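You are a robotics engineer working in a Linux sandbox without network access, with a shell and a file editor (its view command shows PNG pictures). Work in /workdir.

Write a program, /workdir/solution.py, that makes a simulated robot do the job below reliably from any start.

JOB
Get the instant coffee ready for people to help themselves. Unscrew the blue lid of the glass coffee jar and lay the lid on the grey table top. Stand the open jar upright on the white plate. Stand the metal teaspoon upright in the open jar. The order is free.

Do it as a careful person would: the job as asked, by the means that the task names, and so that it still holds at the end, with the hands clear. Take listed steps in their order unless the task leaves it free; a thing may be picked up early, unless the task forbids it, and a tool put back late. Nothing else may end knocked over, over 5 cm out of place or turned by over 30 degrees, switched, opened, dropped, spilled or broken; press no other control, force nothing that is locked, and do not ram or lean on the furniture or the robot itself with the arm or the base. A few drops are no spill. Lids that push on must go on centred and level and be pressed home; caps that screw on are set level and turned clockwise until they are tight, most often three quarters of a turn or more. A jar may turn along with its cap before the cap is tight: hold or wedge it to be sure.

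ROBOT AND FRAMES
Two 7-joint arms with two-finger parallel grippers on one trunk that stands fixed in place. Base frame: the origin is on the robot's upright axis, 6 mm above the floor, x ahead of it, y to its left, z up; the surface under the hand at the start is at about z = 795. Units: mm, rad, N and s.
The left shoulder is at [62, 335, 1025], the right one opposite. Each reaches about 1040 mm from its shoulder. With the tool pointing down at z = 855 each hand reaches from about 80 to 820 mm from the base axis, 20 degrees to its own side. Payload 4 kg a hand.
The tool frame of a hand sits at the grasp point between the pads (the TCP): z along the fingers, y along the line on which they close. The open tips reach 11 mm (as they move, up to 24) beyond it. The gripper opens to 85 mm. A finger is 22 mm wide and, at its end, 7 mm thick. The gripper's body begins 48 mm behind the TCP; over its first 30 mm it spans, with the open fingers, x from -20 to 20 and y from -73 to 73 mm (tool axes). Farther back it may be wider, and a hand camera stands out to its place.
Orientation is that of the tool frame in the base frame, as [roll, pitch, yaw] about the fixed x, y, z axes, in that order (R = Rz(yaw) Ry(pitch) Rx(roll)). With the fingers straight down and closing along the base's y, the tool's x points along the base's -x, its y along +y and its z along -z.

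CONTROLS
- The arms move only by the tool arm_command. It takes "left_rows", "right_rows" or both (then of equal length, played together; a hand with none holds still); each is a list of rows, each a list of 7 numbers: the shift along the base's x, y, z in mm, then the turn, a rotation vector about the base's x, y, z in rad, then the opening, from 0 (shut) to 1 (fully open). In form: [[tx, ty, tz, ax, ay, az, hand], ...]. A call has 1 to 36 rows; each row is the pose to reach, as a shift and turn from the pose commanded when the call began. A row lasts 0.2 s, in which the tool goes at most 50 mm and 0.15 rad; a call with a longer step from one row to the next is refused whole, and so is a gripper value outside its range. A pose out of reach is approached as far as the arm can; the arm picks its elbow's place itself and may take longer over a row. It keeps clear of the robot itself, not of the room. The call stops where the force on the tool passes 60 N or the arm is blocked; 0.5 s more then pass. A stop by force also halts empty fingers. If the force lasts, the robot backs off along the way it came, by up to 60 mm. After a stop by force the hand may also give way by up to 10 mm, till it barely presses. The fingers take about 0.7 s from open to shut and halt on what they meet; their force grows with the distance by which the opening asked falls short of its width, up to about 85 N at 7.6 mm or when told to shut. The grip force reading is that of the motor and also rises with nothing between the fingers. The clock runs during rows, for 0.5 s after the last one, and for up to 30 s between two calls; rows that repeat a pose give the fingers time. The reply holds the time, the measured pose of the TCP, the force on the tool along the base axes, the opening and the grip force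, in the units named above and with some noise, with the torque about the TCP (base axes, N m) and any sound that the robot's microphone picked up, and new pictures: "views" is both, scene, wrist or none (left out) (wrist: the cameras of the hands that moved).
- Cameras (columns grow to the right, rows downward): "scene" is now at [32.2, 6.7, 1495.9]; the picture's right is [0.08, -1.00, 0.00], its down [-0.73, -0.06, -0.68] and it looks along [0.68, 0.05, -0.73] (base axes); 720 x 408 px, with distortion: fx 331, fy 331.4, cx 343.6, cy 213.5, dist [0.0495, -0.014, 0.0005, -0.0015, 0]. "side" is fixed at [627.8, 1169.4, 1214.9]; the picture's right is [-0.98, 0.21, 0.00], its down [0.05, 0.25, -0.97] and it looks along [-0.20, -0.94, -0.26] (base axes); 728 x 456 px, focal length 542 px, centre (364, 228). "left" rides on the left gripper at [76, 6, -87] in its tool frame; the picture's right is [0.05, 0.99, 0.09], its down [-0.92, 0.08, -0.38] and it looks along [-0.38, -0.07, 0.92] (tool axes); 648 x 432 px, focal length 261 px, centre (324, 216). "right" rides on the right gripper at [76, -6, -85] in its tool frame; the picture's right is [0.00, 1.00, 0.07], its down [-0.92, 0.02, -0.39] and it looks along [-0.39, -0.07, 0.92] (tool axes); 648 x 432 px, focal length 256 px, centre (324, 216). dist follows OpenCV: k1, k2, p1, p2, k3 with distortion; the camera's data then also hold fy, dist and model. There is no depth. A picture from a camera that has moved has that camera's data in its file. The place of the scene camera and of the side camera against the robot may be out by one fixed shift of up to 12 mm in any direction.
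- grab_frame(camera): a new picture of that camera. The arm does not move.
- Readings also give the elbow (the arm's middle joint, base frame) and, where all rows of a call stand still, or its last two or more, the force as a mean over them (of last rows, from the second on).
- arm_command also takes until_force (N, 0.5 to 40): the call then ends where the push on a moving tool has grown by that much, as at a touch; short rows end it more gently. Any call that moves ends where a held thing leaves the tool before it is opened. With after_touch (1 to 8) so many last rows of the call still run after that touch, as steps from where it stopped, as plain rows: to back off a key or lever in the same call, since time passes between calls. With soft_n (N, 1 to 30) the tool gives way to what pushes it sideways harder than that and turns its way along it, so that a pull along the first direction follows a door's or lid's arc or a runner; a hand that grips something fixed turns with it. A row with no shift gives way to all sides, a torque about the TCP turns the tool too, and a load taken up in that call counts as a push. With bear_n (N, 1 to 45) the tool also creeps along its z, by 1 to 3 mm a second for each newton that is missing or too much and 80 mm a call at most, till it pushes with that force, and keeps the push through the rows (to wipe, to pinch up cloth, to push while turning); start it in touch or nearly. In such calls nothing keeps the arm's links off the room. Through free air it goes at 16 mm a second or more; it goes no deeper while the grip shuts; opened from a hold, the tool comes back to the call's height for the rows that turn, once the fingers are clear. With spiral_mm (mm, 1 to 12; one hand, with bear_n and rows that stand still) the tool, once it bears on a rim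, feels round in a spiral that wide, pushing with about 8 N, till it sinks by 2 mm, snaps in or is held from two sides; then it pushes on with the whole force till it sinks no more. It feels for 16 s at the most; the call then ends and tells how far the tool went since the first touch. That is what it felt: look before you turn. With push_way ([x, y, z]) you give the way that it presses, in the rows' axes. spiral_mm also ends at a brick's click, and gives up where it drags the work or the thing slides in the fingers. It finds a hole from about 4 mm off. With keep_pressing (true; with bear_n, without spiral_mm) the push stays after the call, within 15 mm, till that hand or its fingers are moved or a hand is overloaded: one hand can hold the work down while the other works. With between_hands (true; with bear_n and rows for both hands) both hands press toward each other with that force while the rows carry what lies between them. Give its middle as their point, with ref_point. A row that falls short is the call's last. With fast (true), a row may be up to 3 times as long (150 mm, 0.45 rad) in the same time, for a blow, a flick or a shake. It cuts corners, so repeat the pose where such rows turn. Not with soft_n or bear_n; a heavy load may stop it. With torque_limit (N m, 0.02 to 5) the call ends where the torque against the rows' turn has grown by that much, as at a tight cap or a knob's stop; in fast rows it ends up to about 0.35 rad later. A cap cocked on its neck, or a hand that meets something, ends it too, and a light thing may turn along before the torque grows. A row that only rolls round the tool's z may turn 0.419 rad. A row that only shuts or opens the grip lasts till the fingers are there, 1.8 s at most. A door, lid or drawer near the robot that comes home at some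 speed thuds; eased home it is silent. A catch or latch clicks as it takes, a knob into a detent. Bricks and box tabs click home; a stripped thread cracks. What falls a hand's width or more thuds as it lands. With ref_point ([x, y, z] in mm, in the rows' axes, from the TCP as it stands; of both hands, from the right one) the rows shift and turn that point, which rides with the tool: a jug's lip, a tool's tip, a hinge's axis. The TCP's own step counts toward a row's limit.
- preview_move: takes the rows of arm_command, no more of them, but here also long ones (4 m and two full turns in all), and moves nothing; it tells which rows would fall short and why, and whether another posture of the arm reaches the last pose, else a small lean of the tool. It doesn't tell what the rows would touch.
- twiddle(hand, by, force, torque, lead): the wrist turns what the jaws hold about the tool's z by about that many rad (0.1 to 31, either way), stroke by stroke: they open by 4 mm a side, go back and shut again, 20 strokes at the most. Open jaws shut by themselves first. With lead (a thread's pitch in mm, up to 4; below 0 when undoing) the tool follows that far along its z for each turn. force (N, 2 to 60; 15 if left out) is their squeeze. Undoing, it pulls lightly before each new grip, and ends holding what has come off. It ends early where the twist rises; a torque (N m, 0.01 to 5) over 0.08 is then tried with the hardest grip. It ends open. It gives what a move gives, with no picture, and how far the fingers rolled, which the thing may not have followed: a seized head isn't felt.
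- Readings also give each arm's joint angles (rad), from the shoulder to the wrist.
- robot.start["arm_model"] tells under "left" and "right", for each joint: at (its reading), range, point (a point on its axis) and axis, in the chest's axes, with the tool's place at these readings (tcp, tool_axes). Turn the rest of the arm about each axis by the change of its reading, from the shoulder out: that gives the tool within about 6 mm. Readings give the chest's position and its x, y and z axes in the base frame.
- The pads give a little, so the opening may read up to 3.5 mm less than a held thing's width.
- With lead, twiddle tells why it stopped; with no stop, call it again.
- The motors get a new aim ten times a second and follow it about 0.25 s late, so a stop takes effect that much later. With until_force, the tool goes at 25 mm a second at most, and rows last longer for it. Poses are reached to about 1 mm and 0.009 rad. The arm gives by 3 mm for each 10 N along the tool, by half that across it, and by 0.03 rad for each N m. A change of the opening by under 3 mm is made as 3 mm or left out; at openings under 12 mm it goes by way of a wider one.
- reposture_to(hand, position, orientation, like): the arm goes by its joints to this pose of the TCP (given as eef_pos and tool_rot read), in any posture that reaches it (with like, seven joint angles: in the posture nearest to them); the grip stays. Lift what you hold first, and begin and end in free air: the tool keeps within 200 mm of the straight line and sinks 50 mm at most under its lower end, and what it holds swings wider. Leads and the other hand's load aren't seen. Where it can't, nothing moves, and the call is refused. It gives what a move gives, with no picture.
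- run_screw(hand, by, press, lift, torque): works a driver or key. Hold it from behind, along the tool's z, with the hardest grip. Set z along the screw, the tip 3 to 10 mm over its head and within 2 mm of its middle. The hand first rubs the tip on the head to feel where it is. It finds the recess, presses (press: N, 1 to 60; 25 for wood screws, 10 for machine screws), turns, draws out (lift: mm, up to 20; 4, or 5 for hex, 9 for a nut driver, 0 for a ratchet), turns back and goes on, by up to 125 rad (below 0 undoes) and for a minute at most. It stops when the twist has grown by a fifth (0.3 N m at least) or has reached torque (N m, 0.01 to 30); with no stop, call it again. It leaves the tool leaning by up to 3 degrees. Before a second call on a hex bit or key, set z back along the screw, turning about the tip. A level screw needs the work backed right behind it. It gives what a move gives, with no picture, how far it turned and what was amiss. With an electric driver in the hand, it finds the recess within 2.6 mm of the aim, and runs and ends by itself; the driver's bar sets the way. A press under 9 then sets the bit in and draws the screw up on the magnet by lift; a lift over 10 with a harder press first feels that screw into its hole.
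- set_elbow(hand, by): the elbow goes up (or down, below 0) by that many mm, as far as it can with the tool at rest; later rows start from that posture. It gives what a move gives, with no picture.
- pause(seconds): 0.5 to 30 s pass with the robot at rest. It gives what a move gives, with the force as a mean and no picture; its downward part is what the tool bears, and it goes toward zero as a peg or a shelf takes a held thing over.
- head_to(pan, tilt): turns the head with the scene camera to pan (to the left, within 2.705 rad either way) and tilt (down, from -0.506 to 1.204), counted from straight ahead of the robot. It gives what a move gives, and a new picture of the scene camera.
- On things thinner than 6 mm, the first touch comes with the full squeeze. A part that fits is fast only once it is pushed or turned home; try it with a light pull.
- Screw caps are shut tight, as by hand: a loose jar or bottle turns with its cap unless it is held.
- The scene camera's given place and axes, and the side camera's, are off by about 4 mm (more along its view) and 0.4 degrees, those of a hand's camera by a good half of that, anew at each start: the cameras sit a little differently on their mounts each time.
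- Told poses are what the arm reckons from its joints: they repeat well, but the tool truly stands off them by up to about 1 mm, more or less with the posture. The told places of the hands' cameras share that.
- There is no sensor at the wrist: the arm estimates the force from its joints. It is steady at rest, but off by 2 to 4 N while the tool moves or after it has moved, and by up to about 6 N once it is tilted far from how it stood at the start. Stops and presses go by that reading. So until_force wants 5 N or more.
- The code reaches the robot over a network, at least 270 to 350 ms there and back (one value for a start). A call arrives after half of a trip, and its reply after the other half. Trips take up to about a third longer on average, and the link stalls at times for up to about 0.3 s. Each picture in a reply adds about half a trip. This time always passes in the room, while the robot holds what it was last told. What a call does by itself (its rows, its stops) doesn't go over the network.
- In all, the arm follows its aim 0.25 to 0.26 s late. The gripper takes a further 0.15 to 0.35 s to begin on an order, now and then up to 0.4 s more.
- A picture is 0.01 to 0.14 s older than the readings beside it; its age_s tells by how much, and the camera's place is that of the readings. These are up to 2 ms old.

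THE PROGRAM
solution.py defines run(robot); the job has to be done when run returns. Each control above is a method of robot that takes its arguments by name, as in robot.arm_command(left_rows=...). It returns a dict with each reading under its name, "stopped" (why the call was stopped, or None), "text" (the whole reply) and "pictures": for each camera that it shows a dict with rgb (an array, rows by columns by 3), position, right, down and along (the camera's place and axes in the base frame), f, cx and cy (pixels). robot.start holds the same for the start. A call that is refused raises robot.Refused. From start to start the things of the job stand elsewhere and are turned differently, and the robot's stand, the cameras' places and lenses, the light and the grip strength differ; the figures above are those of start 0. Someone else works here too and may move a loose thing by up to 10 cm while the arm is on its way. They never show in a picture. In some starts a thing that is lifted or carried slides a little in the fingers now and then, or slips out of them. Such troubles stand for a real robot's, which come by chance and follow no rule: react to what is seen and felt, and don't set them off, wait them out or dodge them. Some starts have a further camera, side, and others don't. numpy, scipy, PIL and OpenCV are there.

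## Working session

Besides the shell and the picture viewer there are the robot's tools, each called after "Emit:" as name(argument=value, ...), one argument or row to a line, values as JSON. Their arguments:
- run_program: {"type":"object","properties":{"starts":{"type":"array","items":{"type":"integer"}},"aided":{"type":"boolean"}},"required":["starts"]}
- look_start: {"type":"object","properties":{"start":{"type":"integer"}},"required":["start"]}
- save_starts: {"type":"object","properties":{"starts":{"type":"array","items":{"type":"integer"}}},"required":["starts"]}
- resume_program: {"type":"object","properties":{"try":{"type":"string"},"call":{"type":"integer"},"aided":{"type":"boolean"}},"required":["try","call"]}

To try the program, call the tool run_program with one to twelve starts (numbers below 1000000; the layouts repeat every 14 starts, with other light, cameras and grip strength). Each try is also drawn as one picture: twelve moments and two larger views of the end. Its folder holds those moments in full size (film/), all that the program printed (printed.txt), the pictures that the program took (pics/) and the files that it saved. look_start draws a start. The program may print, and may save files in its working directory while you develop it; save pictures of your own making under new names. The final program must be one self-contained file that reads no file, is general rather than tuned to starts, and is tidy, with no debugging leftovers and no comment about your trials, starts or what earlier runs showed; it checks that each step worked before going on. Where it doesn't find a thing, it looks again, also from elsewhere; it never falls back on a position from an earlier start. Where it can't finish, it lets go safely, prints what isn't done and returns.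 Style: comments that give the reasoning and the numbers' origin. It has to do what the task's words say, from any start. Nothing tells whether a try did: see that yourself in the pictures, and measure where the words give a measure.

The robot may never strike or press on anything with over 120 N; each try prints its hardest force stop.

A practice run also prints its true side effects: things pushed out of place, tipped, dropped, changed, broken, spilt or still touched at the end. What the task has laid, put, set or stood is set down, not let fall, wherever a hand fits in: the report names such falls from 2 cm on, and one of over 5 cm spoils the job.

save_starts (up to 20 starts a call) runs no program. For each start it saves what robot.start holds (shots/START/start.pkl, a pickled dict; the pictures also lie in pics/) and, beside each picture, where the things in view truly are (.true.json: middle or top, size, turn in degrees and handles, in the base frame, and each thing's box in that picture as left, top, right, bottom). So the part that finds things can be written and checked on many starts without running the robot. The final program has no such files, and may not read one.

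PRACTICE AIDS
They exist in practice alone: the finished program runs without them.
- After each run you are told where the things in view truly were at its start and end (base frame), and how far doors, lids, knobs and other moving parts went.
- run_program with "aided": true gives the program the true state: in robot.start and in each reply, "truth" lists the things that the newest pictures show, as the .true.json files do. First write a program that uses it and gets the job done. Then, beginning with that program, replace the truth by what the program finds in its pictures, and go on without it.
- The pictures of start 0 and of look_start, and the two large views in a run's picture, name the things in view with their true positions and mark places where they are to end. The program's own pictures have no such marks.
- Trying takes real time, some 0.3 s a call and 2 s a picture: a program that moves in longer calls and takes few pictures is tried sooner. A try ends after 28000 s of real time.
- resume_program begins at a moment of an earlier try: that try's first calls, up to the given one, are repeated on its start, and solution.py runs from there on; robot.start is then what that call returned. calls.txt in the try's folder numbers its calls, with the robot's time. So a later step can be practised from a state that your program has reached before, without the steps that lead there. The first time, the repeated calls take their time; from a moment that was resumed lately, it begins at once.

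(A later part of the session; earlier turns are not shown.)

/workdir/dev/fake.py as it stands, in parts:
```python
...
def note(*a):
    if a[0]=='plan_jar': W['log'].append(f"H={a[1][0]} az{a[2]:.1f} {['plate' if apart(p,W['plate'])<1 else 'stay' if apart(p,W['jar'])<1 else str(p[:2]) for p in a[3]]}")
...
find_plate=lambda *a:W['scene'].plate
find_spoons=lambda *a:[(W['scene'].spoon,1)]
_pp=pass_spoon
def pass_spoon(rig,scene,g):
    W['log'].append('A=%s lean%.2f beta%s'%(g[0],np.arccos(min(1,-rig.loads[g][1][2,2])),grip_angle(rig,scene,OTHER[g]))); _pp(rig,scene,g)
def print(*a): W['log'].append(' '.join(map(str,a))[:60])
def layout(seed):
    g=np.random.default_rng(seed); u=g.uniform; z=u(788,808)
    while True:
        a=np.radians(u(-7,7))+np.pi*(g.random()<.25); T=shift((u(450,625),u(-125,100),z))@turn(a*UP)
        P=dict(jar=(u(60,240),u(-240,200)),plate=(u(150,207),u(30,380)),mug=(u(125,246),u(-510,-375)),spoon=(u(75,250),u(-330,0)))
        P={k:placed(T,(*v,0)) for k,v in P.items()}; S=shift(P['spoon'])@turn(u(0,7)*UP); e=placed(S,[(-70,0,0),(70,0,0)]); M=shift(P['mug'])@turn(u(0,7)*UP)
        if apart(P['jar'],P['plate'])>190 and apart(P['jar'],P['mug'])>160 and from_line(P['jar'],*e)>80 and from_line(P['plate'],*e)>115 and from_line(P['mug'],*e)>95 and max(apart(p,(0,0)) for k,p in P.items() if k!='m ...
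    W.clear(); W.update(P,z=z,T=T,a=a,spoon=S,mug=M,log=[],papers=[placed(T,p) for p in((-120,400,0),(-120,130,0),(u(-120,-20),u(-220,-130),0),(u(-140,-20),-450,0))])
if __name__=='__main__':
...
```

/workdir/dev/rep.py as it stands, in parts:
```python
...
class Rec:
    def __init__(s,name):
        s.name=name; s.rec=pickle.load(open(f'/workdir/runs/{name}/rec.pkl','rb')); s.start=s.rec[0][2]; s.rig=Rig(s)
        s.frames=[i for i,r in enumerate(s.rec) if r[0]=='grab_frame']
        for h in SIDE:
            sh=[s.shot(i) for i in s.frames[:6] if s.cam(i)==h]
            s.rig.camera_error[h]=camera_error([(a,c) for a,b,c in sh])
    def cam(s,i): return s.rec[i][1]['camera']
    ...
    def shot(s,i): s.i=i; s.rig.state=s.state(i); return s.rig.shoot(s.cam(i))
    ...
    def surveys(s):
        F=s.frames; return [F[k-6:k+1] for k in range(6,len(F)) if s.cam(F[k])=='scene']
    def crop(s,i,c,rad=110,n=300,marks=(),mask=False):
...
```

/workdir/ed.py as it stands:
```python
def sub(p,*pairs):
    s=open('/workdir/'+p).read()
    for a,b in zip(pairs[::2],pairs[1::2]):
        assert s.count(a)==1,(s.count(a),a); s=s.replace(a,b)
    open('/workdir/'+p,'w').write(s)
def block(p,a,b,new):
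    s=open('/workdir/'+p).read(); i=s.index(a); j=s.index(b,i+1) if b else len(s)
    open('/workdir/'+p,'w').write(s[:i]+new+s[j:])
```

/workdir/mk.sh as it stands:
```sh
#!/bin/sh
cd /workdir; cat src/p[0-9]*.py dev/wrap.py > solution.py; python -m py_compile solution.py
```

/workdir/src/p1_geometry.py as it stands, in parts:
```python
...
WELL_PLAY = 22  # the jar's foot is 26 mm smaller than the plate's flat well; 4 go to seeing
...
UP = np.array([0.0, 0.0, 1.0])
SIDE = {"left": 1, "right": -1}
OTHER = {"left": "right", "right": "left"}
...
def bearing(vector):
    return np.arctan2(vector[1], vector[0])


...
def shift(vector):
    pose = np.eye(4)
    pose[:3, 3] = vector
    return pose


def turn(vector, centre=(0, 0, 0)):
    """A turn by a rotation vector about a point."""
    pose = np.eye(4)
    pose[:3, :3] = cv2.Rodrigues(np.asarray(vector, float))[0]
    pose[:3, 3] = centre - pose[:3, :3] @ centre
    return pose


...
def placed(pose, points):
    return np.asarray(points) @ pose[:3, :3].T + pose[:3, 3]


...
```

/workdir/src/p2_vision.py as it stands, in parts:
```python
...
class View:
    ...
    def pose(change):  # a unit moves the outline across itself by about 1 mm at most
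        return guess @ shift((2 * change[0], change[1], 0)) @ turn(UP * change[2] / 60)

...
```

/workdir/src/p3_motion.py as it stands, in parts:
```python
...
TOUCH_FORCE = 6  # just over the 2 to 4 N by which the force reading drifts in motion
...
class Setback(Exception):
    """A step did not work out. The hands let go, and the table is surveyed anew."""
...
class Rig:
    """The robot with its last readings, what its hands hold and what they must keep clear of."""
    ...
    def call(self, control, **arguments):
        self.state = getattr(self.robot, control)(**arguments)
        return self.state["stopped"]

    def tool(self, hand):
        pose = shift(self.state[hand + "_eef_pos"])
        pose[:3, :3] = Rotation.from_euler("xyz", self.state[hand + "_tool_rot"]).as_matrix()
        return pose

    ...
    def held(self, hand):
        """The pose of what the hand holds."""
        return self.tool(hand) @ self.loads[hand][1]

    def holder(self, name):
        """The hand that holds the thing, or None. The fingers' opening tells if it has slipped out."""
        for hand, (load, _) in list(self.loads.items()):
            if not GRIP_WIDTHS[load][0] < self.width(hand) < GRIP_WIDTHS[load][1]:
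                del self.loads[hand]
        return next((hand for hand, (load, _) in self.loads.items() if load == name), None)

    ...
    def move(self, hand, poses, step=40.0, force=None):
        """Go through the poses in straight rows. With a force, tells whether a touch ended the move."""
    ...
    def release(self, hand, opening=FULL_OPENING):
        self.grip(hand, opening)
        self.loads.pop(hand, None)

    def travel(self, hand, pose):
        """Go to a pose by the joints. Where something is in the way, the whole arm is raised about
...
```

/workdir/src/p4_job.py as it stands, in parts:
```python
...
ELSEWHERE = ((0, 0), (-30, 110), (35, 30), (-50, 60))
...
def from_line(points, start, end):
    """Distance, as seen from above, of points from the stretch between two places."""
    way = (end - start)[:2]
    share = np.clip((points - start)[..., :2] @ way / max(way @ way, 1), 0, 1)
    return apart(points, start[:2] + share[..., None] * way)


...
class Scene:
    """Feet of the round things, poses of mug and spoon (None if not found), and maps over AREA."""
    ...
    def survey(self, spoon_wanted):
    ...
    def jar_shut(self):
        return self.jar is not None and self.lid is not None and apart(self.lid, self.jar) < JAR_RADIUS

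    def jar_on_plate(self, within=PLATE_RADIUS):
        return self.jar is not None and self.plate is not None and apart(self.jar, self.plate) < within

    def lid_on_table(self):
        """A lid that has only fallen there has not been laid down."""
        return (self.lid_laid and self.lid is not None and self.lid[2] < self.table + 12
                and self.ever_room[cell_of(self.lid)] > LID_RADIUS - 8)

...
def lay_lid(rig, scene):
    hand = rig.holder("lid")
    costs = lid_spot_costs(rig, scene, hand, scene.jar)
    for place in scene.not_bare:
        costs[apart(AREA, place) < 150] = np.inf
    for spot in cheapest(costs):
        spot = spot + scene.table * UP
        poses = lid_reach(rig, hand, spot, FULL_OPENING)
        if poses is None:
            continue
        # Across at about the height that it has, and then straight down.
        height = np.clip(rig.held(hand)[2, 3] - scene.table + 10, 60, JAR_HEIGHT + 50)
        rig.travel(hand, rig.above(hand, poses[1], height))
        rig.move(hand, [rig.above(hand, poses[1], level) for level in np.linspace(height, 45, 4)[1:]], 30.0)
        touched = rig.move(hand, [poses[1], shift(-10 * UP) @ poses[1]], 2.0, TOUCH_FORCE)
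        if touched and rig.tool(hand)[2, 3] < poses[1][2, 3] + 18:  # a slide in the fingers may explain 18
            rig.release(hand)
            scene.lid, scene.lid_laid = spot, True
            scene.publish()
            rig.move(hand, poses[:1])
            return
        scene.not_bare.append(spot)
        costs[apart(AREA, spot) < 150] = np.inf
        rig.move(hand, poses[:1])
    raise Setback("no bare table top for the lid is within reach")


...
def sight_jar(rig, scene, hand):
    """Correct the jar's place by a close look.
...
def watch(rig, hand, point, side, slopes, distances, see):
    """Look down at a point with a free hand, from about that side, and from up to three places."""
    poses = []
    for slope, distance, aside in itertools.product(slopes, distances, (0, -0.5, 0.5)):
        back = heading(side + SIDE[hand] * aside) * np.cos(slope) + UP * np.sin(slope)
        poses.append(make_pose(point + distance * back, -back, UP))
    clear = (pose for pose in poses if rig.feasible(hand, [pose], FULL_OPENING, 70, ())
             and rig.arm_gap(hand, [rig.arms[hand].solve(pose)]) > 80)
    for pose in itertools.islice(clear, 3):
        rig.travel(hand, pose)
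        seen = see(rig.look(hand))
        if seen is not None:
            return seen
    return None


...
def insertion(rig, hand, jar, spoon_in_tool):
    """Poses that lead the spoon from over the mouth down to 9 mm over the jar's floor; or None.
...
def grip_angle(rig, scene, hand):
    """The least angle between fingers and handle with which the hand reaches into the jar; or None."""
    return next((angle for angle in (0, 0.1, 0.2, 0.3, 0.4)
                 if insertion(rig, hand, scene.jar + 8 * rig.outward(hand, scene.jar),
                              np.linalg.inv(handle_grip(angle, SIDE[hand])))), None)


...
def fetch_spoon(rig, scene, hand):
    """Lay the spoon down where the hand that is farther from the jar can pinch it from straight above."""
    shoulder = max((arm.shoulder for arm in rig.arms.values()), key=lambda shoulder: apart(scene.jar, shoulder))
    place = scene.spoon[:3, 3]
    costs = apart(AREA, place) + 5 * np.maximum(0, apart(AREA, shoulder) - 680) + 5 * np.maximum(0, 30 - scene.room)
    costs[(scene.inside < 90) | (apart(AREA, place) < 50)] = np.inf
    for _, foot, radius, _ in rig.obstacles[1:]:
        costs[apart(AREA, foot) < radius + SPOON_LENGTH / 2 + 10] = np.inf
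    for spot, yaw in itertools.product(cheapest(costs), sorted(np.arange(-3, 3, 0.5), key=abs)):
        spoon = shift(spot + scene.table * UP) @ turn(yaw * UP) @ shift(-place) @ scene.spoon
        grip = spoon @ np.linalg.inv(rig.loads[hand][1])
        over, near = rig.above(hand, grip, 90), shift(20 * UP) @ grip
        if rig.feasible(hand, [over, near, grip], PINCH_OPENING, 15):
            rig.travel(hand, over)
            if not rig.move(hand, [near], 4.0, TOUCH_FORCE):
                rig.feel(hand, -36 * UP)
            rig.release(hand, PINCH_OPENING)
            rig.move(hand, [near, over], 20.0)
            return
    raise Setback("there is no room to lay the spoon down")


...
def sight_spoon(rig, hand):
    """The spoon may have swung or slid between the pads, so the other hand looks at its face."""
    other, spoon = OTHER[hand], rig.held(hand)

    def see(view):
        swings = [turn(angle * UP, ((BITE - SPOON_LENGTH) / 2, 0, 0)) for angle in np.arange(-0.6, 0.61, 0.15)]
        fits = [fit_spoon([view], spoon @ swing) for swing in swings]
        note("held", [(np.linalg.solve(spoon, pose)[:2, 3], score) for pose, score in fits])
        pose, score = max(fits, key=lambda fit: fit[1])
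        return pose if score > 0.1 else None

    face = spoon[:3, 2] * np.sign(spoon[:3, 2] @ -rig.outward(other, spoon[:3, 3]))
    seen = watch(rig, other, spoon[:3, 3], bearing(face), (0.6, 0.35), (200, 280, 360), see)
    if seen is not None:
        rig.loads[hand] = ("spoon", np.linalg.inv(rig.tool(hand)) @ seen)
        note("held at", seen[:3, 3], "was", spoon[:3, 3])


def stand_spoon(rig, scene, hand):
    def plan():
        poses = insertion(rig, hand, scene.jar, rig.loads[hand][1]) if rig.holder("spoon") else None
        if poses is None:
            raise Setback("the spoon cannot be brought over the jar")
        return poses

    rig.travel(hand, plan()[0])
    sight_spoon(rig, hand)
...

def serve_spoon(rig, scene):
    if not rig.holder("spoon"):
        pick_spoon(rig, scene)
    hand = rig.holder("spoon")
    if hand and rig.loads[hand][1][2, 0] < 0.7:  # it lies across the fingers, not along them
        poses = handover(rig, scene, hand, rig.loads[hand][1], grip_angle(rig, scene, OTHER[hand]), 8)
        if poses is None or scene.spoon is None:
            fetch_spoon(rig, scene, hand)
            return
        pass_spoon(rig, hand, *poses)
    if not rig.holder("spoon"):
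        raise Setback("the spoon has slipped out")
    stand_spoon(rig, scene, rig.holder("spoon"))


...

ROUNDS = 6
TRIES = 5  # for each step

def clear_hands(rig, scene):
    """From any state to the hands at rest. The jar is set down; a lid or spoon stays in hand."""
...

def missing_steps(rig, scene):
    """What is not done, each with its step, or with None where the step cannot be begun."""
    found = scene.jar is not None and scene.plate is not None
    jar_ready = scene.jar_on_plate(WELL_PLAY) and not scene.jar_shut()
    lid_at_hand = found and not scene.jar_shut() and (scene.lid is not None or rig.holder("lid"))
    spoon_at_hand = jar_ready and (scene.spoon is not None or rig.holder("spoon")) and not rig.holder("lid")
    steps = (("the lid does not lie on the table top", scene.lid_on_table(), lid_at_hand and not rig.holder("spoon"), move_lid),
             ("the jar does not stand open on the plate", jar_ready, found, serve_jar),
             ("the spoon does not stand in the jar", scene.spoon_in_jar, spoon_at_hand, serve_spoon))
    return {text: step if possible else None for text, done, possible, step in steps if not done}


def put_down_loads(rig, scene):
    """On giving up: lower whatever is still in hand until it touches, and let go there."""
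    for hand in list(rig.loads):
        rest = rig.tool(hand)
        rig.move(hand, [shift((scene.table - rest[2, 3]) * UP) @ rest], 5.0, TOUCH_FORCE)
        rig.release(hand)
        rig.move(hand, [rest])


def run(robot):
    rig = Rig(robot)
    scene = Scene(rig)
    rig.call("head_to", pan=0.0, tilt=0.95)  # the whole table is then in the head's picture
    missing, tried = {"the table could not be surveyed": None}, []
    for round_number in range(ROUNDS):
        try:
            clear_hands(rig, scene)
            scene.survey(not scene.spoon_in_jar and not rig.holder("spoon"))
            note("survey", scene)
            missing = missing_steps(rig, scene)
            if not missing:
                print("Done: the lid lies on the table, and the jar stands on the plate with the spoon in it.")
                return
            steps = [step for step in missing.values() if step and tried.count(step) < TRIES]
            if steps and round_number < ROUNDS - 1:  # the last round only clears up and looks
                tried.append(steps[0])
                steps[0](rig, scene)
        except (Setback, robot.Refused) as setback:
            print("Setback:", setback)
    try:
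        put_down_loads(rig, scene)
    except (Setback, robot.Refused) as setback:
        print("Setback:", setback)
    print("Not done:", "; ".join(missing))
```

```bash
cd /workdir && cat > /tmp/e.py <<'E'
from ed import *
P='src/p4_job.py'
sub(P,'''    place = scene.spoon[:3, 3]
    costs = apart''','''    place, facing = rig.held(hand)[:3, 3], bearing(rig.held(hand)[:, 0])
    costs = apart''','''turn(yaw * UP) @ shift(-place) @ scene.spoon
''','''turn((facing + yaw) * UP)
''','if poses is None or scene.spoon is None:','if poses is None:')
block(P,'def stand_spoon(','def serve_spoon(','''def lower_spoon(rig, scene, hand, poses):
    if rig.move(hand, poses[1:2], 4.0, TOUCH_FORCE):
        raise Setback("the spoon met the jar's rim")
    sight_jar(rig, scene, hand)
    scene.spoon_in_jar = True  # with its bowl in the mouth, it can slip nowhere else
    # A touch near the end is the jar's floor. Before that it is the coffee, which gets a second push.
    for _ in range(2):
        below = [pose for pose in poses[2:] if pose[2, 3] < rig.tool(hand)[2, 3]]
        if not rig.move(hand, below, 4.0, 5) or rig.tool(hand)[2, 3] < poses[-1][2, 3] + 25:
            rig.release(hand, 10)  # wider than 16 mm, the fingers would press on the neck
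            return
    raise Setback("the spoon did not go down into the jar")


def stand_spoon(rig, scene, hand):
    def plan():
        poses = insertion(rig, hand, scene.jar, rig.loads[hand][1]) if rig.holder("spoon") else None
        if poses is None:
            raise Setback("the spoon cannot be brought over the jar")
        return poses

    rig.travel(hand, plan()[0])
    sight_spoon(rig, hand)
    sight_jar(rig, scene, hand)
    poses = plan()
    rig.move(hand, poses[:1], 10.0)
    try:
        lower_spoon(rig, scene, hand, poses)
    finally:  # out by the same way, with the spoon if it is still held
        scene.spoon_in_jar &= not rig.holder("spoon")
        rig.move(hand, [pose for pose in poses[:0:-1] if pose[2, 3] > rig.tool(hand)[2, 3]] + poses[:1], 8.0)


''')
sub(P,'ROUNDS = 6\nTRIES = 5  # for each step','ROUNDS = 16\nTRIES = 6  # for each step')
block(P,'def missing_steps(','def put_down_loads(','''def missing_steps(rig, scene):
    """What is not done, each with its step, or with None where the step cannot be begun.
    A thing that is still in hand is dealt with first."""
    found = scene.jar is not None and scene.plate is not None
    opened = found and not scene.jar_shut()
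    served = opened and scene.jar_on_plate(WELL_PLAY)
    steps = (
        ("lid", "the lid was not laid on the table top", scene.lid_on_table(), opened and scene.lid is not None, move_lid),
        ("jar", "the jar does not stand open on the plate", served, found, serve_jar),
        ("spoon", "the spoon was not stood in the jar", scene.spoon_in_jar, served and scene.spoons, serve_spoon))
    return {text: step if opened and rig.holder(name) or ready and not rig.loads else None
            for name, text, done, ready, step in steps if not done}


''')
block(P,'def run(robot):',None,'''def run(robot):
    rig = Rig(robot)
    scene = Scene(rig)
    rig.call("head_to", pan=0.0, tilt=0.95)  # the whole table is then in the head's picture
    missing, tried = {"the table could not be surveyed": None}, []
    for round_number in range(ROUNDS):
        try:
            clear_hands(rig, scene)
            scene.survey(not scene.spoon_in_jar and not rig.holder("spoon"))
            note("survey", scene)
            missing = missing_steps(rig, scene)
            if not missing:
                print("Done: the lid lies on the table, and the jar stands on the plate with the spoon in it.")
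                return
            step = next((step for step in missing.values() if step and tried.count(step) < TRIES), None)
            tried.append(step)
            if round_number == ROUNDS - 1 or tried[-len(ELSEWHERE):] == [None] * len(ELSEWHERE):
                break  # no round is left to check a step, or no survey from any stand has shown a way on
            if step:
                step(rig, scene)
        except (Setback, robot.Refused) as setback:
            print("Setback:", setback)
    for last_resort in (put_down_loads, clear_hands):
        try:
            last_resort(rig, scene)
        except (Setback, robot.Refused) as setback:
            print("Setback:", setback)
    print("Not done:", "; ".join(missing))
''')
sub('dev/fake.py',"find_spoons=lambda *a:[(W['scene'].spoon,1)]","find_spoons=lambda *a:[(W['scene'].spoon,1)]\nfit_spoon=lambda v,g:(W['rig'].held(W['rig'].holder('spoon')),1)",
'''def pass_spoon(rig,scene,g):
    W['log'].append('A=%s lean%.2f beta%s'%(g[0],np.arccos(min(1,-rig.loads[g][1][2,2])),grip_angle(rig,scene,OTHER[g]))); _pp(rig,scene,g)''',
'''def pass_spoon(rig,g,*a):
    W['log'].append('A=%s lean%.2f beta%s'%(g[0],np.arccos(min(1,-rig.loads[g][1][2,2])),grip_angle(rig,W['scene'],OTHER[g]))); _pp(rig,g,*a)
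_fs=fetch_spoon; _rel=Rig.release; _w=watch
def rel(self,h,*a):
    if h in self.loads: W['last']=self.held(h)
    _rel(self,h,*a)
Rig.release=rel
def fetch_spoon(rig,scene,h):
    _fs(rig,scene,h); scene.spoon=shift(np.append(W['last'][:2,3],scene.table))@turn(bearing(W['last'][:,0])*UP); scene.spoons=[scene.spoon]; W['log'].append(f'FETCH {h[0]} {scene.spoon[:2,3]}')
def watch(*a):
    r=_w(*a)
    if r is None: W['log'].append('!nowatch%d'%len(a[4]))
    return r''',
"    W.clear()","    if seed>=1000:\n        while True:\n            P['spoon']=placed(T,(u(-200,250),u(-100,500),0)); S=shift(P['spoon'])@turn(u(0,7)*UP); e=placed(S,[(-70,0,0),(70,0,0)])\n            if from_line(P['jar'],*e)>80 and from_line(P['plate'],*e)>105: break\n    W.clear()")
sub('dev/rep.py',"sh=[s.shot(i) for i in s.frames[:6] if s.cam(i)==h]","sh=[s.shot(i) for i in s.frames[:s.n] if s.cam(i)==h]",
"        for h in SIDE:\n            sh=","        s.n=[s.cam(i) for i in s.frames].index('scene')\n        for h in SIDE:\n            sh=",
"return [F[k-6:k+1] for k in range(6,len(F))","return [F[k-s.n:k+1] for k in range(s.n,len(F))")
E
PYTHONPATH=. python /tmp/e.py; ./mk.sh; (timeout 550 python dev/fake.py "[0,1,2,3,18,22,25,27]" v > /tmp/o1 2>&1 &  timeout 550 python dev/fake.py "range(1000,1012)" v > /tmp/o2 2>&1; wait); cat /tmp/o1 /tmp/o2
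```

```text
0 J[227.4  43.7] P[ 249.2 -151.2] S[380.2 109.2]@13 M[237.6 470.6] n53 2s H=l az-2.2 ['plate', 'plate'] | A=l lean0.00 beta0 | !nowatch2 | Done
1 J[ 724.1 -196.1] P[751.3 247.1] S[ 738.6 -289.1]@33 M[ 730.7 -506.3] n58 4s H=l az-1.1 ['[610.  20.]', 'plate'] | A=r lean0.00 beta0 | Done
2 J[ 649.3 -156.5] P[625.3 128.6] S[ 558. -182.]@-92 M[ 649.  -433.6] n56 2s H=r az1.0 ['plate', 'plate'] | A=r lean0.00 beta0 | Done
3 J[ 687.7 -141.8] P[729.1 172.5] S[ 704.9 -302. ]@-125 M[ 661. -569.] n56 3s H=l az-1.1 ['stay', 'plate'] | A=r lean0.00 beta0 | Done
18 J[ 822.4 -128. ] P[785.8 293.9] S[ 810.  -321.8]@7 M[ 749.4 -521. ] n66 6s H=r az0.8 ['[690. 140.]'] | H=l az-1.0 ['plate'] | A=r lean0.15 beta0.1 | Done
22 J[ 778.8 -118.6] P[797.3 299. ] S[786.2 -25.5]@24 M[ 883.  -356.1] n59 6s H=l az-1.0 ['[630.   0.]', 'plate'] | A=r lean0.25 beta0.1 | Done
25 J[ 712.1 -290.9] P[794.3  13.4] S[ 826.3 -184.5]@12 M[ 803.  -565.9] n59 2s H=r az0.8 ['[610. -20.]', 'plate'] | A=r lean0.25 beta0.3 | Done
27 J[315.4 329.1] P[339.4 -40.6] S[402.  135.4]@4 M[288.4 550.5] n60 4s H=r az1.9 ['plate', 'plate'] | Setback: no bare table top for the lid is within reach | A=l lean0.00 beta0 | Done
1000 J[ 582.9 -119.7] P[672.8 221.9] S[411.2  14.4]@-109 M[ 725.2 -401.4] n56 2s H=r az1.2 ['plate', 'plate'] | A=r lean0.00 beta0 | Done
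1001 J[ 697.1 -240.3] P[835.3 178.3] S[858.6   5.6]@151 M[ 720.1 -509.6] n57 2s H=l az-1.0 ['stay', 'plate'] | A=r lean0.50 beta0.3 | Done
1002 J[520.5  45.6] P[ 384.4 -216. ] S[ 659.5 -431.8]@12 M[523.2 418.6] n55 2s H=r az1.5 ['plate', 'plate'] | A=r lean0.00 beta0 | Done
1003 J[ 555.1 -116.6] P[ 425.6 -385.3] S[ 818.5 -502.4]@140 M[455.  453.4] n54 2s H=l az-1.4 ['plate', 'plate'] | A=r lean0.20 beta0.3 | Done
1004 J[323.5 217.7] P[324.  -94.4] S[ 250.  -330.4]@-56 M[330.9 456.6] n56 3s H=r az1.9 ['plate', 'plate'] | A=r lean0.30 beta0 | !nowatch2 | Done
1005 J[814.  -80.1] P[709.6 360.9] S[674.7 476.1]@-154 M[ 767.1 -300.1] n75 7s H=l az-0.8 ['[590.  60.]', 'plate'] | FETCH l [622.  56.] | A=r lean0.00 beta0 | Done
1006 J[783.8 -35.1] P[799.5 194. ] S[521.7  52.6]@73 M[ 677.9 -522.6] n58 3s H=l az-1.0 ['[630.   0.]', 'plate'] | A=r lean0.00 beta0.2 | Done
1007 J[606.9 111.7] P[652.4 360. ] S[489.4  74.9]@143 M[ 697.7 -330.2] n59 4s H=l az-1.2 ['[450. 200.]', 'plate'] | A=r lean0.00 beta0 | Done
1008 J[405.9 144.3] P[480.8 -39.3] S[ 731.4 -279.6]@-70 M[415.5 566.3] n56 3s H=r az1.7 ['plate', 'plate'] | A=r lean0.00 beta0 | Done
1009 J[ 661. -297.] P[698.8 227.2] S[358.2 266. ]@86 M[ 794.3 -509.8] n55 2s H=r az0.9 ['plate', 'plate'] | A=r lean0.00 beta0 | Done
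1010 J[765.4  -0.6] P[796.8 312.8] S[454.1 238.9]@-136 M[ 783.1 -486.1] n59 6s H=l az-0.9 ['[590.  60.]', 'plate'] | A=r lean0.00 beta0.1 | Done
1011 J[451.3 -53.7] P[ 355.  -314.9] S[ 564.7 -310.3]@-38 M[345.1 474.5] n53 2s H=l az-1.7 ['plate', 'plate'] | A=r lean0.00 beta0 | !nowatch2 | Done
```

```bash
cd /workdir && cat > /tmp/e.py <<'E'
from ed import *
P='src/p4_job.py'
sub(P,'(0, -0.5, 0.5)):\n        back','(0, -0.45, 0.45, -0.9, 0.9)):\n        back','(0.6, 0.35), (200, 280, 360)','(0.6, 0.35, 0.9), (200, 280, 360)')
E
PYTHONPATH=. python /tmp/e.py; ./mk.sh; (timeout 550 python dev/fake.py "range(0,70)" > /tmp/o1 2>&1 &  timeout 550 python dev/fake.py "range(1000,1060)" > /tmp/o2 2>&1; wait); cat /tmp/o1 /tmp/o2
```

```text
27 J[315.4 329.1] P[339.4 -40.6] S[402.  135.4]@4 M[288.4 550.5] n60 4s H=r az1.9 ['plate', 'plate'] | Setback: no bare table top for the lid is within reach | A=l lean0.00 beta0 | Done
45 J[343.6 115.7] P[ 271.6 -167.5] S[301.3 266.3]@124 M[326.8 403.4] n67 4s H=r az1.9 ['stay', 'plate'] | Setback: no bare table top for the lid is within reach | H=r az1.6 ['plate'] | A=l lean0.10 beta0 | Done
1011 J[451.3 -53.7] P[ 355.  -314.9] S[ 564.7 -310.3]@-38 M[345.1 474.5] n53 2s H=l az-1.7 ['plate', 'plate'] | A=r lean0.00 beta0 | !nowatch3 | Done
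1028 J[ 615.8 -128.3] P[704.2 392.5] S[538.2 394.5]@-103 M[ 756.3 -346.8] n62 6s H=l az-1.3 ['[570.  80.]', 'plate'] | A=r lean0.50 beta0 | Setback: the right arm has no clear way | Done
1029 J[334.1 -50.1] P[ 344.3 -372.1] S[ 645.2 -477.9]@-22 M[308.8 352.3] n53 2s H=l az-1.9 ['plate', 'plate'] | A=r lean0.00 beta0.2 | !nowatch3 | Done
1049 J[348.  -84.2] P[ 388.8 -322.7] S[ 568.7 -374.3]@147 M[432.3 374.2] n53 2s H=l az-2.2 ['plate', 'plate'] | A=r lean0.00 beta0.1 | !nowatch3 | Done
1052 J[414.2 210. ] P[ 356.3 -243.3] S[ 331.6 -122. ]@-178 M[359.7 551.9] n61 4s H=r az1.7 ['[370. -40.]', 'plate'] | A=r lean0.50 beta0 | !nowatch3 | Done
```

Emit:
run_program(
  starts=[28,29,30,31,32,33,20,25],
  aided=true,
)

```text
start 28: the program ran to its end; ended at 480 s after 178 calls; force stops 0; side effects: none; picture: runs/017_start28/film.png
truly, at the start (base frame, mm): coffee jar middle [738.0, 64.0, 876.0], turned -178.0 degrees; sorting table top top [524.0, 60.0, 795.0], turned -85.0 degrees; side plate middle [694.0, 361.0, 804.0], turned 163.0 degrees; teaspoon middle [661.0, -61.0, 802.0], turned 92.0 degrees; requisition form middle [394.0, 180.0, 795.0], its own corners [[253.0, 287.0, 795.0], [255.0, 71.0, 795.0], [534.0, 74.0, 795.0], [532.0, 290.0, 795.0]], 100% lying open; original contract middle [461.0, -126.0, 796.0], turned -76.0 degrees; lid middle [738.0, 64.0, 948.0], turned -178.0 degrees; circular middle [372.0, 449.0, 795.0], its own corners [[220.0, 538.0, 795.0], [248.0, 324.0, 795.0], [525.0, 361.0, 795.0], [496.0, 575.0, 795.0]], 100% lying open
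truly, at the end (base frame, mm): coffee jar middle [699.0, 358.0, 882.0], turned -161.0 degrees; sorting table top top [524.0, 60.0, 795.0], turned -85.0 degrees; side plate middle [694.0, 361.0, 804.0], turned 163.0 degrees; teaspoon middle [706.0, 357.0, 887.0], turned -168.0 degrees; blank paper block middle [422.0, -409.0, 809.0], turned -89.0 degrees; circular middle [372.0, 449.0, 795.0], its own corners [[220.0, 538.0, 795.0], [248.0, 324.0, 795.0], [525.0, 361.0, 795.0], [496.0, 575.0, 795.0]], 100% lying open; mug middle [681.0, -306.0, 842.0], turned -92.0 degrees
Setback: the jar is not where it was
Setback: the jar is not where it was
Done: the lid lies on the table, and the jar stands on the plate with the spoon in it.
calls 178 real 832 cpu 53

start 29: the program ran to its end; ended at 468 s after 174 calls; force stops 0; side effects: none; picture: runs/017_start29/film.png
truly, at the start (base frame, mm): coffee jar middle [573.0, 147.0, 885.0], turned -58.0 degrees; sorting table top top [462.0, -41.0, 803.0], turned -89.0 degrees; side plate middle [636.0, 339.0, 813.0], turned 102.0 degrees; teaspoon middle [623.0, -104.0, 810.0], turned -3.0 degrees; lid middle [572.0, 147.0, 957.0], turned -58.0 degrees; circular middle [337.0, 358.0, 803.0], its own corners [[191.0, 456.0, 803.0], [205.0, 241.0, 803.0], [483.0, 259.0, 803.0], [470.0, 474.0, 803.0]], 100% lying open; original contract middle [393.0, -192.0, 805.0], turned -87.0 degrees; requisition form middle [340.0, 88.0, 803.0], its own corners [[207.0, 203.0, 803.0], [195.0, -12.0, 804.0], [473.0, -28.0, 803.0], [486.0, 187.0, 803.0]], 100% lying open
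truly, at the end (base frame, mm): coffee jar middle [648.0, 330.0, 891.0], turned -47.0 degrees; sorting table top top [462.0, -41.0, 803.0], turned -89.0 degrees; side plate middle [636.0, 339.0, 813.0], turned 102.0 degrees; teaspoon middle [639.0, 326.0, 892.0], turned -113.0 degrees; blank paper block middle [366.0, -436.0, 818.0], turned -84.0 degrees; mug middle [715.0, -423.0, 851.0], turned -64.0 degrees; circular middle [337.0, 358.0, 803.0], its own corners [[191.0, 456.0, 803.0], [205.0, 241.0, 803.0], [483.0, 259.0, 803.0], [470.0, 474.0, 803.0]], 100% lying open
Setback: the jar is not where it was
Setback: the jar is not where it was
Done: the lid lies on the table, and the jar stands on the plate with the spoon in it.
calls 174 real 870 cpu 42

start 30: the program ran to its end; ended at 364 s after 121 calls; force stops 0; side effects: none; picture: runs/017_start30/film.png
truly, at the start (base frame, mm): coffee jar middle [643.0, 52.0, 889.0], turned -67.0 degrees; sorting table top top [502.0, -31.0, 808.0], turned -96.0 degrees; side plate middle [709.0, 257.0, 818.0], turned 179.0 degrees; teaspoon middle [728.0, -281.0, 815.0], turned 107.0 degrees; requisition form middle [397.0, 111.0, 808.0], its own corners [[279.0, 242.0, 808.0], [241.0, 30.0, 808.0], [515.0, -20.0, 808.0], [554.0, 193.0, 808.0]], 100% lying open; lid middle [643.0, 52.0, 961.0], turned -67.0 degrees; original contract middle [384.0, -181.0, 810.0], turned -106.0 degrees
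truly, at the end (base frame, mm): coffee jar middle [711.0, 260.0, 896.0], turned -53.0 degrees; sorting table top top [502.0, -31.0, 808.0], turned -96.0 degrees; side plate middle [709.0, 257.0, 818.0], turned 179.0 degrees; teaspoon middle [709.0, 253.0, 897.0], turned -96.0 degrees; mug middle [643.0, -465.0, 855.0], turned -37.0 degrees; circular middle [426.0, 380.0, 808.0], its own corners [[293.0, 495.0, 808.0], [281.0, 280.0, 808.0], [560.0, 264.0, 808.0], [572.0, 480.0, 808.0]], 100% lying open; blank paper block middle [335.0, -474.0, 823.0], turned -101.0 degrees
Done: the lid lies on the table, and the jar stands on the plate with the spoon in it.
calls 121 real 672 cpu 32

start 31: the program ran to its end; ended at 381 s after 141 calls; force stops 0; side effects: none; picture: runs/017_start31/film.png
truly, at the start (base frame, mm): coffee jar middle [490.0, 115.0, 883.0], turned 179.0 degrees; sorting table top top [542.0, -1.0, 801.0], turned 85.0 degrees; side plate middle [325.0, -136.0, 811.0], turned -96.0 degrees; teaspoon middle [304.0, 31.0, 808.0], turned 53.0 degrees; lid middle [490.0, 115.0, 955.0], turned -124.0 degrees
truly, at the end (base frame, mm): coffee jar middle [327.0, -141.0, 889.0], turned -155.0 degrees; sorting table top top [542.0, -1.0, 801.0], turned 85.0 degrees; side plate middle [325.0, -136.0, 811.0], turned -96.0 degrees; teaspoon middle [323.0, -136.0, 893.0], turned 116.0 degrees; mug middle [421.0, 503.0, 849.0], turned 65.0 degrees; circular middle [627.0, -410.0, 801.0], its own corners [[763.0, -523.0, 801.0], [770.0, -307.0, 801.0], [491.0, -297.0, 801.0], [484.0, -513.0, 801.0]], 100% lying open; blank paper block middle [692.0, 455.0, 816.0], turned 85.0 degrees
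Setback: the jar is not where it was
Done: the lid lies on the table, and the jar stands on the plate with the spoon in it.
calls 141 real 695 cpu 38

start 32: the program ran to its end; ended at 380 s after 141 calls; force stops 0; side effects: none; picture: runs/017_start32/film.png
truly, at the start (base frame, mm): coffee jar middle [678.0, -154.0, 889.0], turned -7.0 degrees; sorting table top top [457.0, -55.0, 808.0], turned -91.0 degrees; side plate middle [663.0, 181.0, 818.0], turned -128.0 degrees; teaspoon middle [531.0, -125.0, 815.0], turned 70.0 degrees; lid middle [678.0, -154.0, 962.0], turned 10.0 degrees; original contract middle [354.0, -268.0, 810.0], turned -72.0 degrees; requisition form middle [339.0, 77.0, 808.0], its own corners [[210.0, 197.0, 808.0], [191.0, -19.0, 808.0], [469.0, -43.0, 808.0], [488.0, 172.0, 808.0]], 100% lying open
truly, at the end (base frame, mm): coffee jar middle [662.0, 180.0, 896.0], turned 0.0 degrees; sorting table top top [457.0, -55.0, 808.0], turned -91.0 degrees; side plate middle [663.0, 181.0, 818.0], turned -128.0 degrees; teaspoon middle [657.0, 173.0, 901.0], turned -1.0 degrees; mug middle [598.0, -566.0, 855.0], turned -135.0 degrees; lid middle [614.0, 352.0, 821.0], turned -33.0 degrees; blank paper block middle [318.0, -520.0, 823.0], turned -82.0 degrees; circular middle [344.0, 347.0, 808.0], its own corners [[201.0, 450.0, 808.0], [208.0, 234.0, 808.0], [487.0, 244.0, 808.0], [479.0, 460.0, 808.0]], 100% lying open; original contract middle [354.0, -268.0, 810.0], turned -72.0 degrees
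Setback: the jar is not where it was
Done: the lid lies on the table, and the jar stands on the plate with the spoon in it.
calls 141 real 708 cpu 39

start 33: the program ran to its end; ended at 381 s after 144 calls; force stops 0; side effects: none; picture: runs/017_start33/film.png
truly, at the start (base frame, mm): coffee jar middle [436.0, 226.0, 881.0], turned 20.0 degrees; sorting table top top [597.0, -17.0, 799.0], turned 87.0 degrees; side plate middle [430.0, -225.0, 809.0], turned 99.0 degrees; teaspoon middle [413.0, 70.0, 806.0], turned 104.0 degrees; lid middle [436.0, 226.0, 954.0], turned 108.0 degrees; mug middle [433.0, 394.0, 847.0], turned 81.0 degrees
truly, at the end (base frame, mm): coffee jar middle [434.0, -226.0, 887.0], turned 13.0 degrees; sorting table top top [597.0, -17.0, 799.0], turned 87.0 degrees; side plate middle [430.0, -225.0, 809.0], turned 99.0 degrees; teaspoon middle [434.0, -220.0, 891.0], turned 148.0 degrees; mug middle [433.0, 394.0, 847.0], turned 81.0 degrees; circular middle [697.0, -422.0, 800.0], its own corners [[837.0, -530.0, 799.0], [836.0, -314.0, 800.0], [557.0, -315.0, 799.0], [558.0, -531.0, 799.0]], 100% lying open
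Setback: the jar is not where it was
Done: the lid lies on the table, and the jar stands on the plate with the spoon in it.
calls 144 real 672 cpu 39

start 20: the program ran to its end; ended at 475 s after 179 calls; force stops 0; side effects: none; picture: runs/017_start20/film.png
truly, at the start (base frame, mm): coffee jar middle [743.0, -47.0, 889.0], turned -55.0 degrees; sorting table top top [529.0, 14.0, 808.0], turned -93.0 degrees; side plate middle [748.0, 311.0, 817.0], turned -140.0 degrees; teaspoon middle [665.0, -260.0, 815.0], turned -125.0 degrees; requisition form middle [415.0, 150.0, 808.0], its own corners [[290.0, 274.0, 808.0], [264.0, 59.0, 808.0], [541.0, 26.0, 808.0], [567.0, 241.0, 808.0]], 100% lying open; original contract middle [405.0, -110.0, 809.0], turned -94.0 degrees
truly, at the end (base frame, mm): coffee jar middle [752.0, 315.0, 895.0], turned -28.0 degrees; sorting table top top [529.0, 14.0, 808.0], turned -93.0 degrees; side plate middle [748.0, 311.0, 817.0], turned -140.0 degrees; teaspoon middle [751.0, 309.0, 902.0], turned -108.0 degrees; mug middle [657.0, -447.0, 855.0], turned -36.0 degrees; blank paper block middle [386.0, -443.0, 822.0], turned -93.0 degrees; circular middle [429.0, 420.0, 808.0], its own corners [[289.0, 527.0, 808.0], [290.0, 311.0, 808.0], [569.0, 312.0, 808.0], [568.0, 528.0, 808.0]], 100% lying open
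Setback: stopped in row 5 (right hand): the held thing left the tool; the commanded pose is now the measured one
Setback: the jar is not where it was
Done: the lid lies on the table, and the jar stands on the plate with the spoon in it.
calls 179 real 799 cpu 49

start 25: the program ran to its end; ended at 843 s after 328 calls; force stops 0; side effects: none; picture: runs/017_start25/film.png
truly, at the start (base frame, mm): coffee jar middle [713.0, 47.0, 878.0], turned -147.0 degrees; sorting table top top [492.0, 92.0, 796.0], turned -85.0 degrees; side plate middle [627.0, 460.0, 806.0], turned -12.0 degrees; teaspoon middle [762.0, -126.0, 803.0], turned -53.0 degrees; requisition form middle [361.0, 210.0, 797.0], its own corners [[219.0, 315.0, 797.0], [224.0, 99.0, 797.0], [503.0, 106.0, 797.0], [498.0, 322.0, 797.0]], 100% lying open; original contract middle [494.0, -38.0, 798.0], turned -79.0 degrees; lid middle [713.0, 47.0, 950.0], turned -128.0 degrees; blank paper block middle [515.0, -310.0, 811.0], turned -78.0 degrees; circular middle [335.0, 479.0, 797.0], its own corners [[182.0, 566.0, 797.0], [213.0, 352.0, 797.0], [489.0, 393.0, 797.0], [458.0, 606.0, 797.0]], 100% lying open
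truly, at the end (base frame, mm): coffee jar middle [630.0, 460.0, 884.0], turned -118.0 degrees; sorting table top top [492.0, 92.0, 796.0], turned -85.0 degrees; side plate middle [627.0, 460.0, 806.0], turned -12.0 degrees; teaspoon middle [249.0, 239.0, 805.0], turned -12.0 degrees; blank paper block middle [515.0, -310.0, 811.0], turned -78.0 degrees; circular middle [335.0, 479.0, 797.0], its own corners [[182.0, 566.0, 797.0], [213.0, 352.0, 797.0], [489.0, 393.0, 797.0], [458.0, 606.0, 797.0]], 100% lying open
Setback: the jar is not where it was
Setback: stopped (left hand): the held thing left the tool; the commanded pose is now the measured one
Setback: the right hand missed the spoon
Setback: the right hand missed the spoon
Setback: the right hand missed the spoon
Setback: the right hand missed the spoon
Setback: the right hand missed the spoon
Not done: the spoon was not stood in the jar
calls 328 real 1583 cpu 116
```

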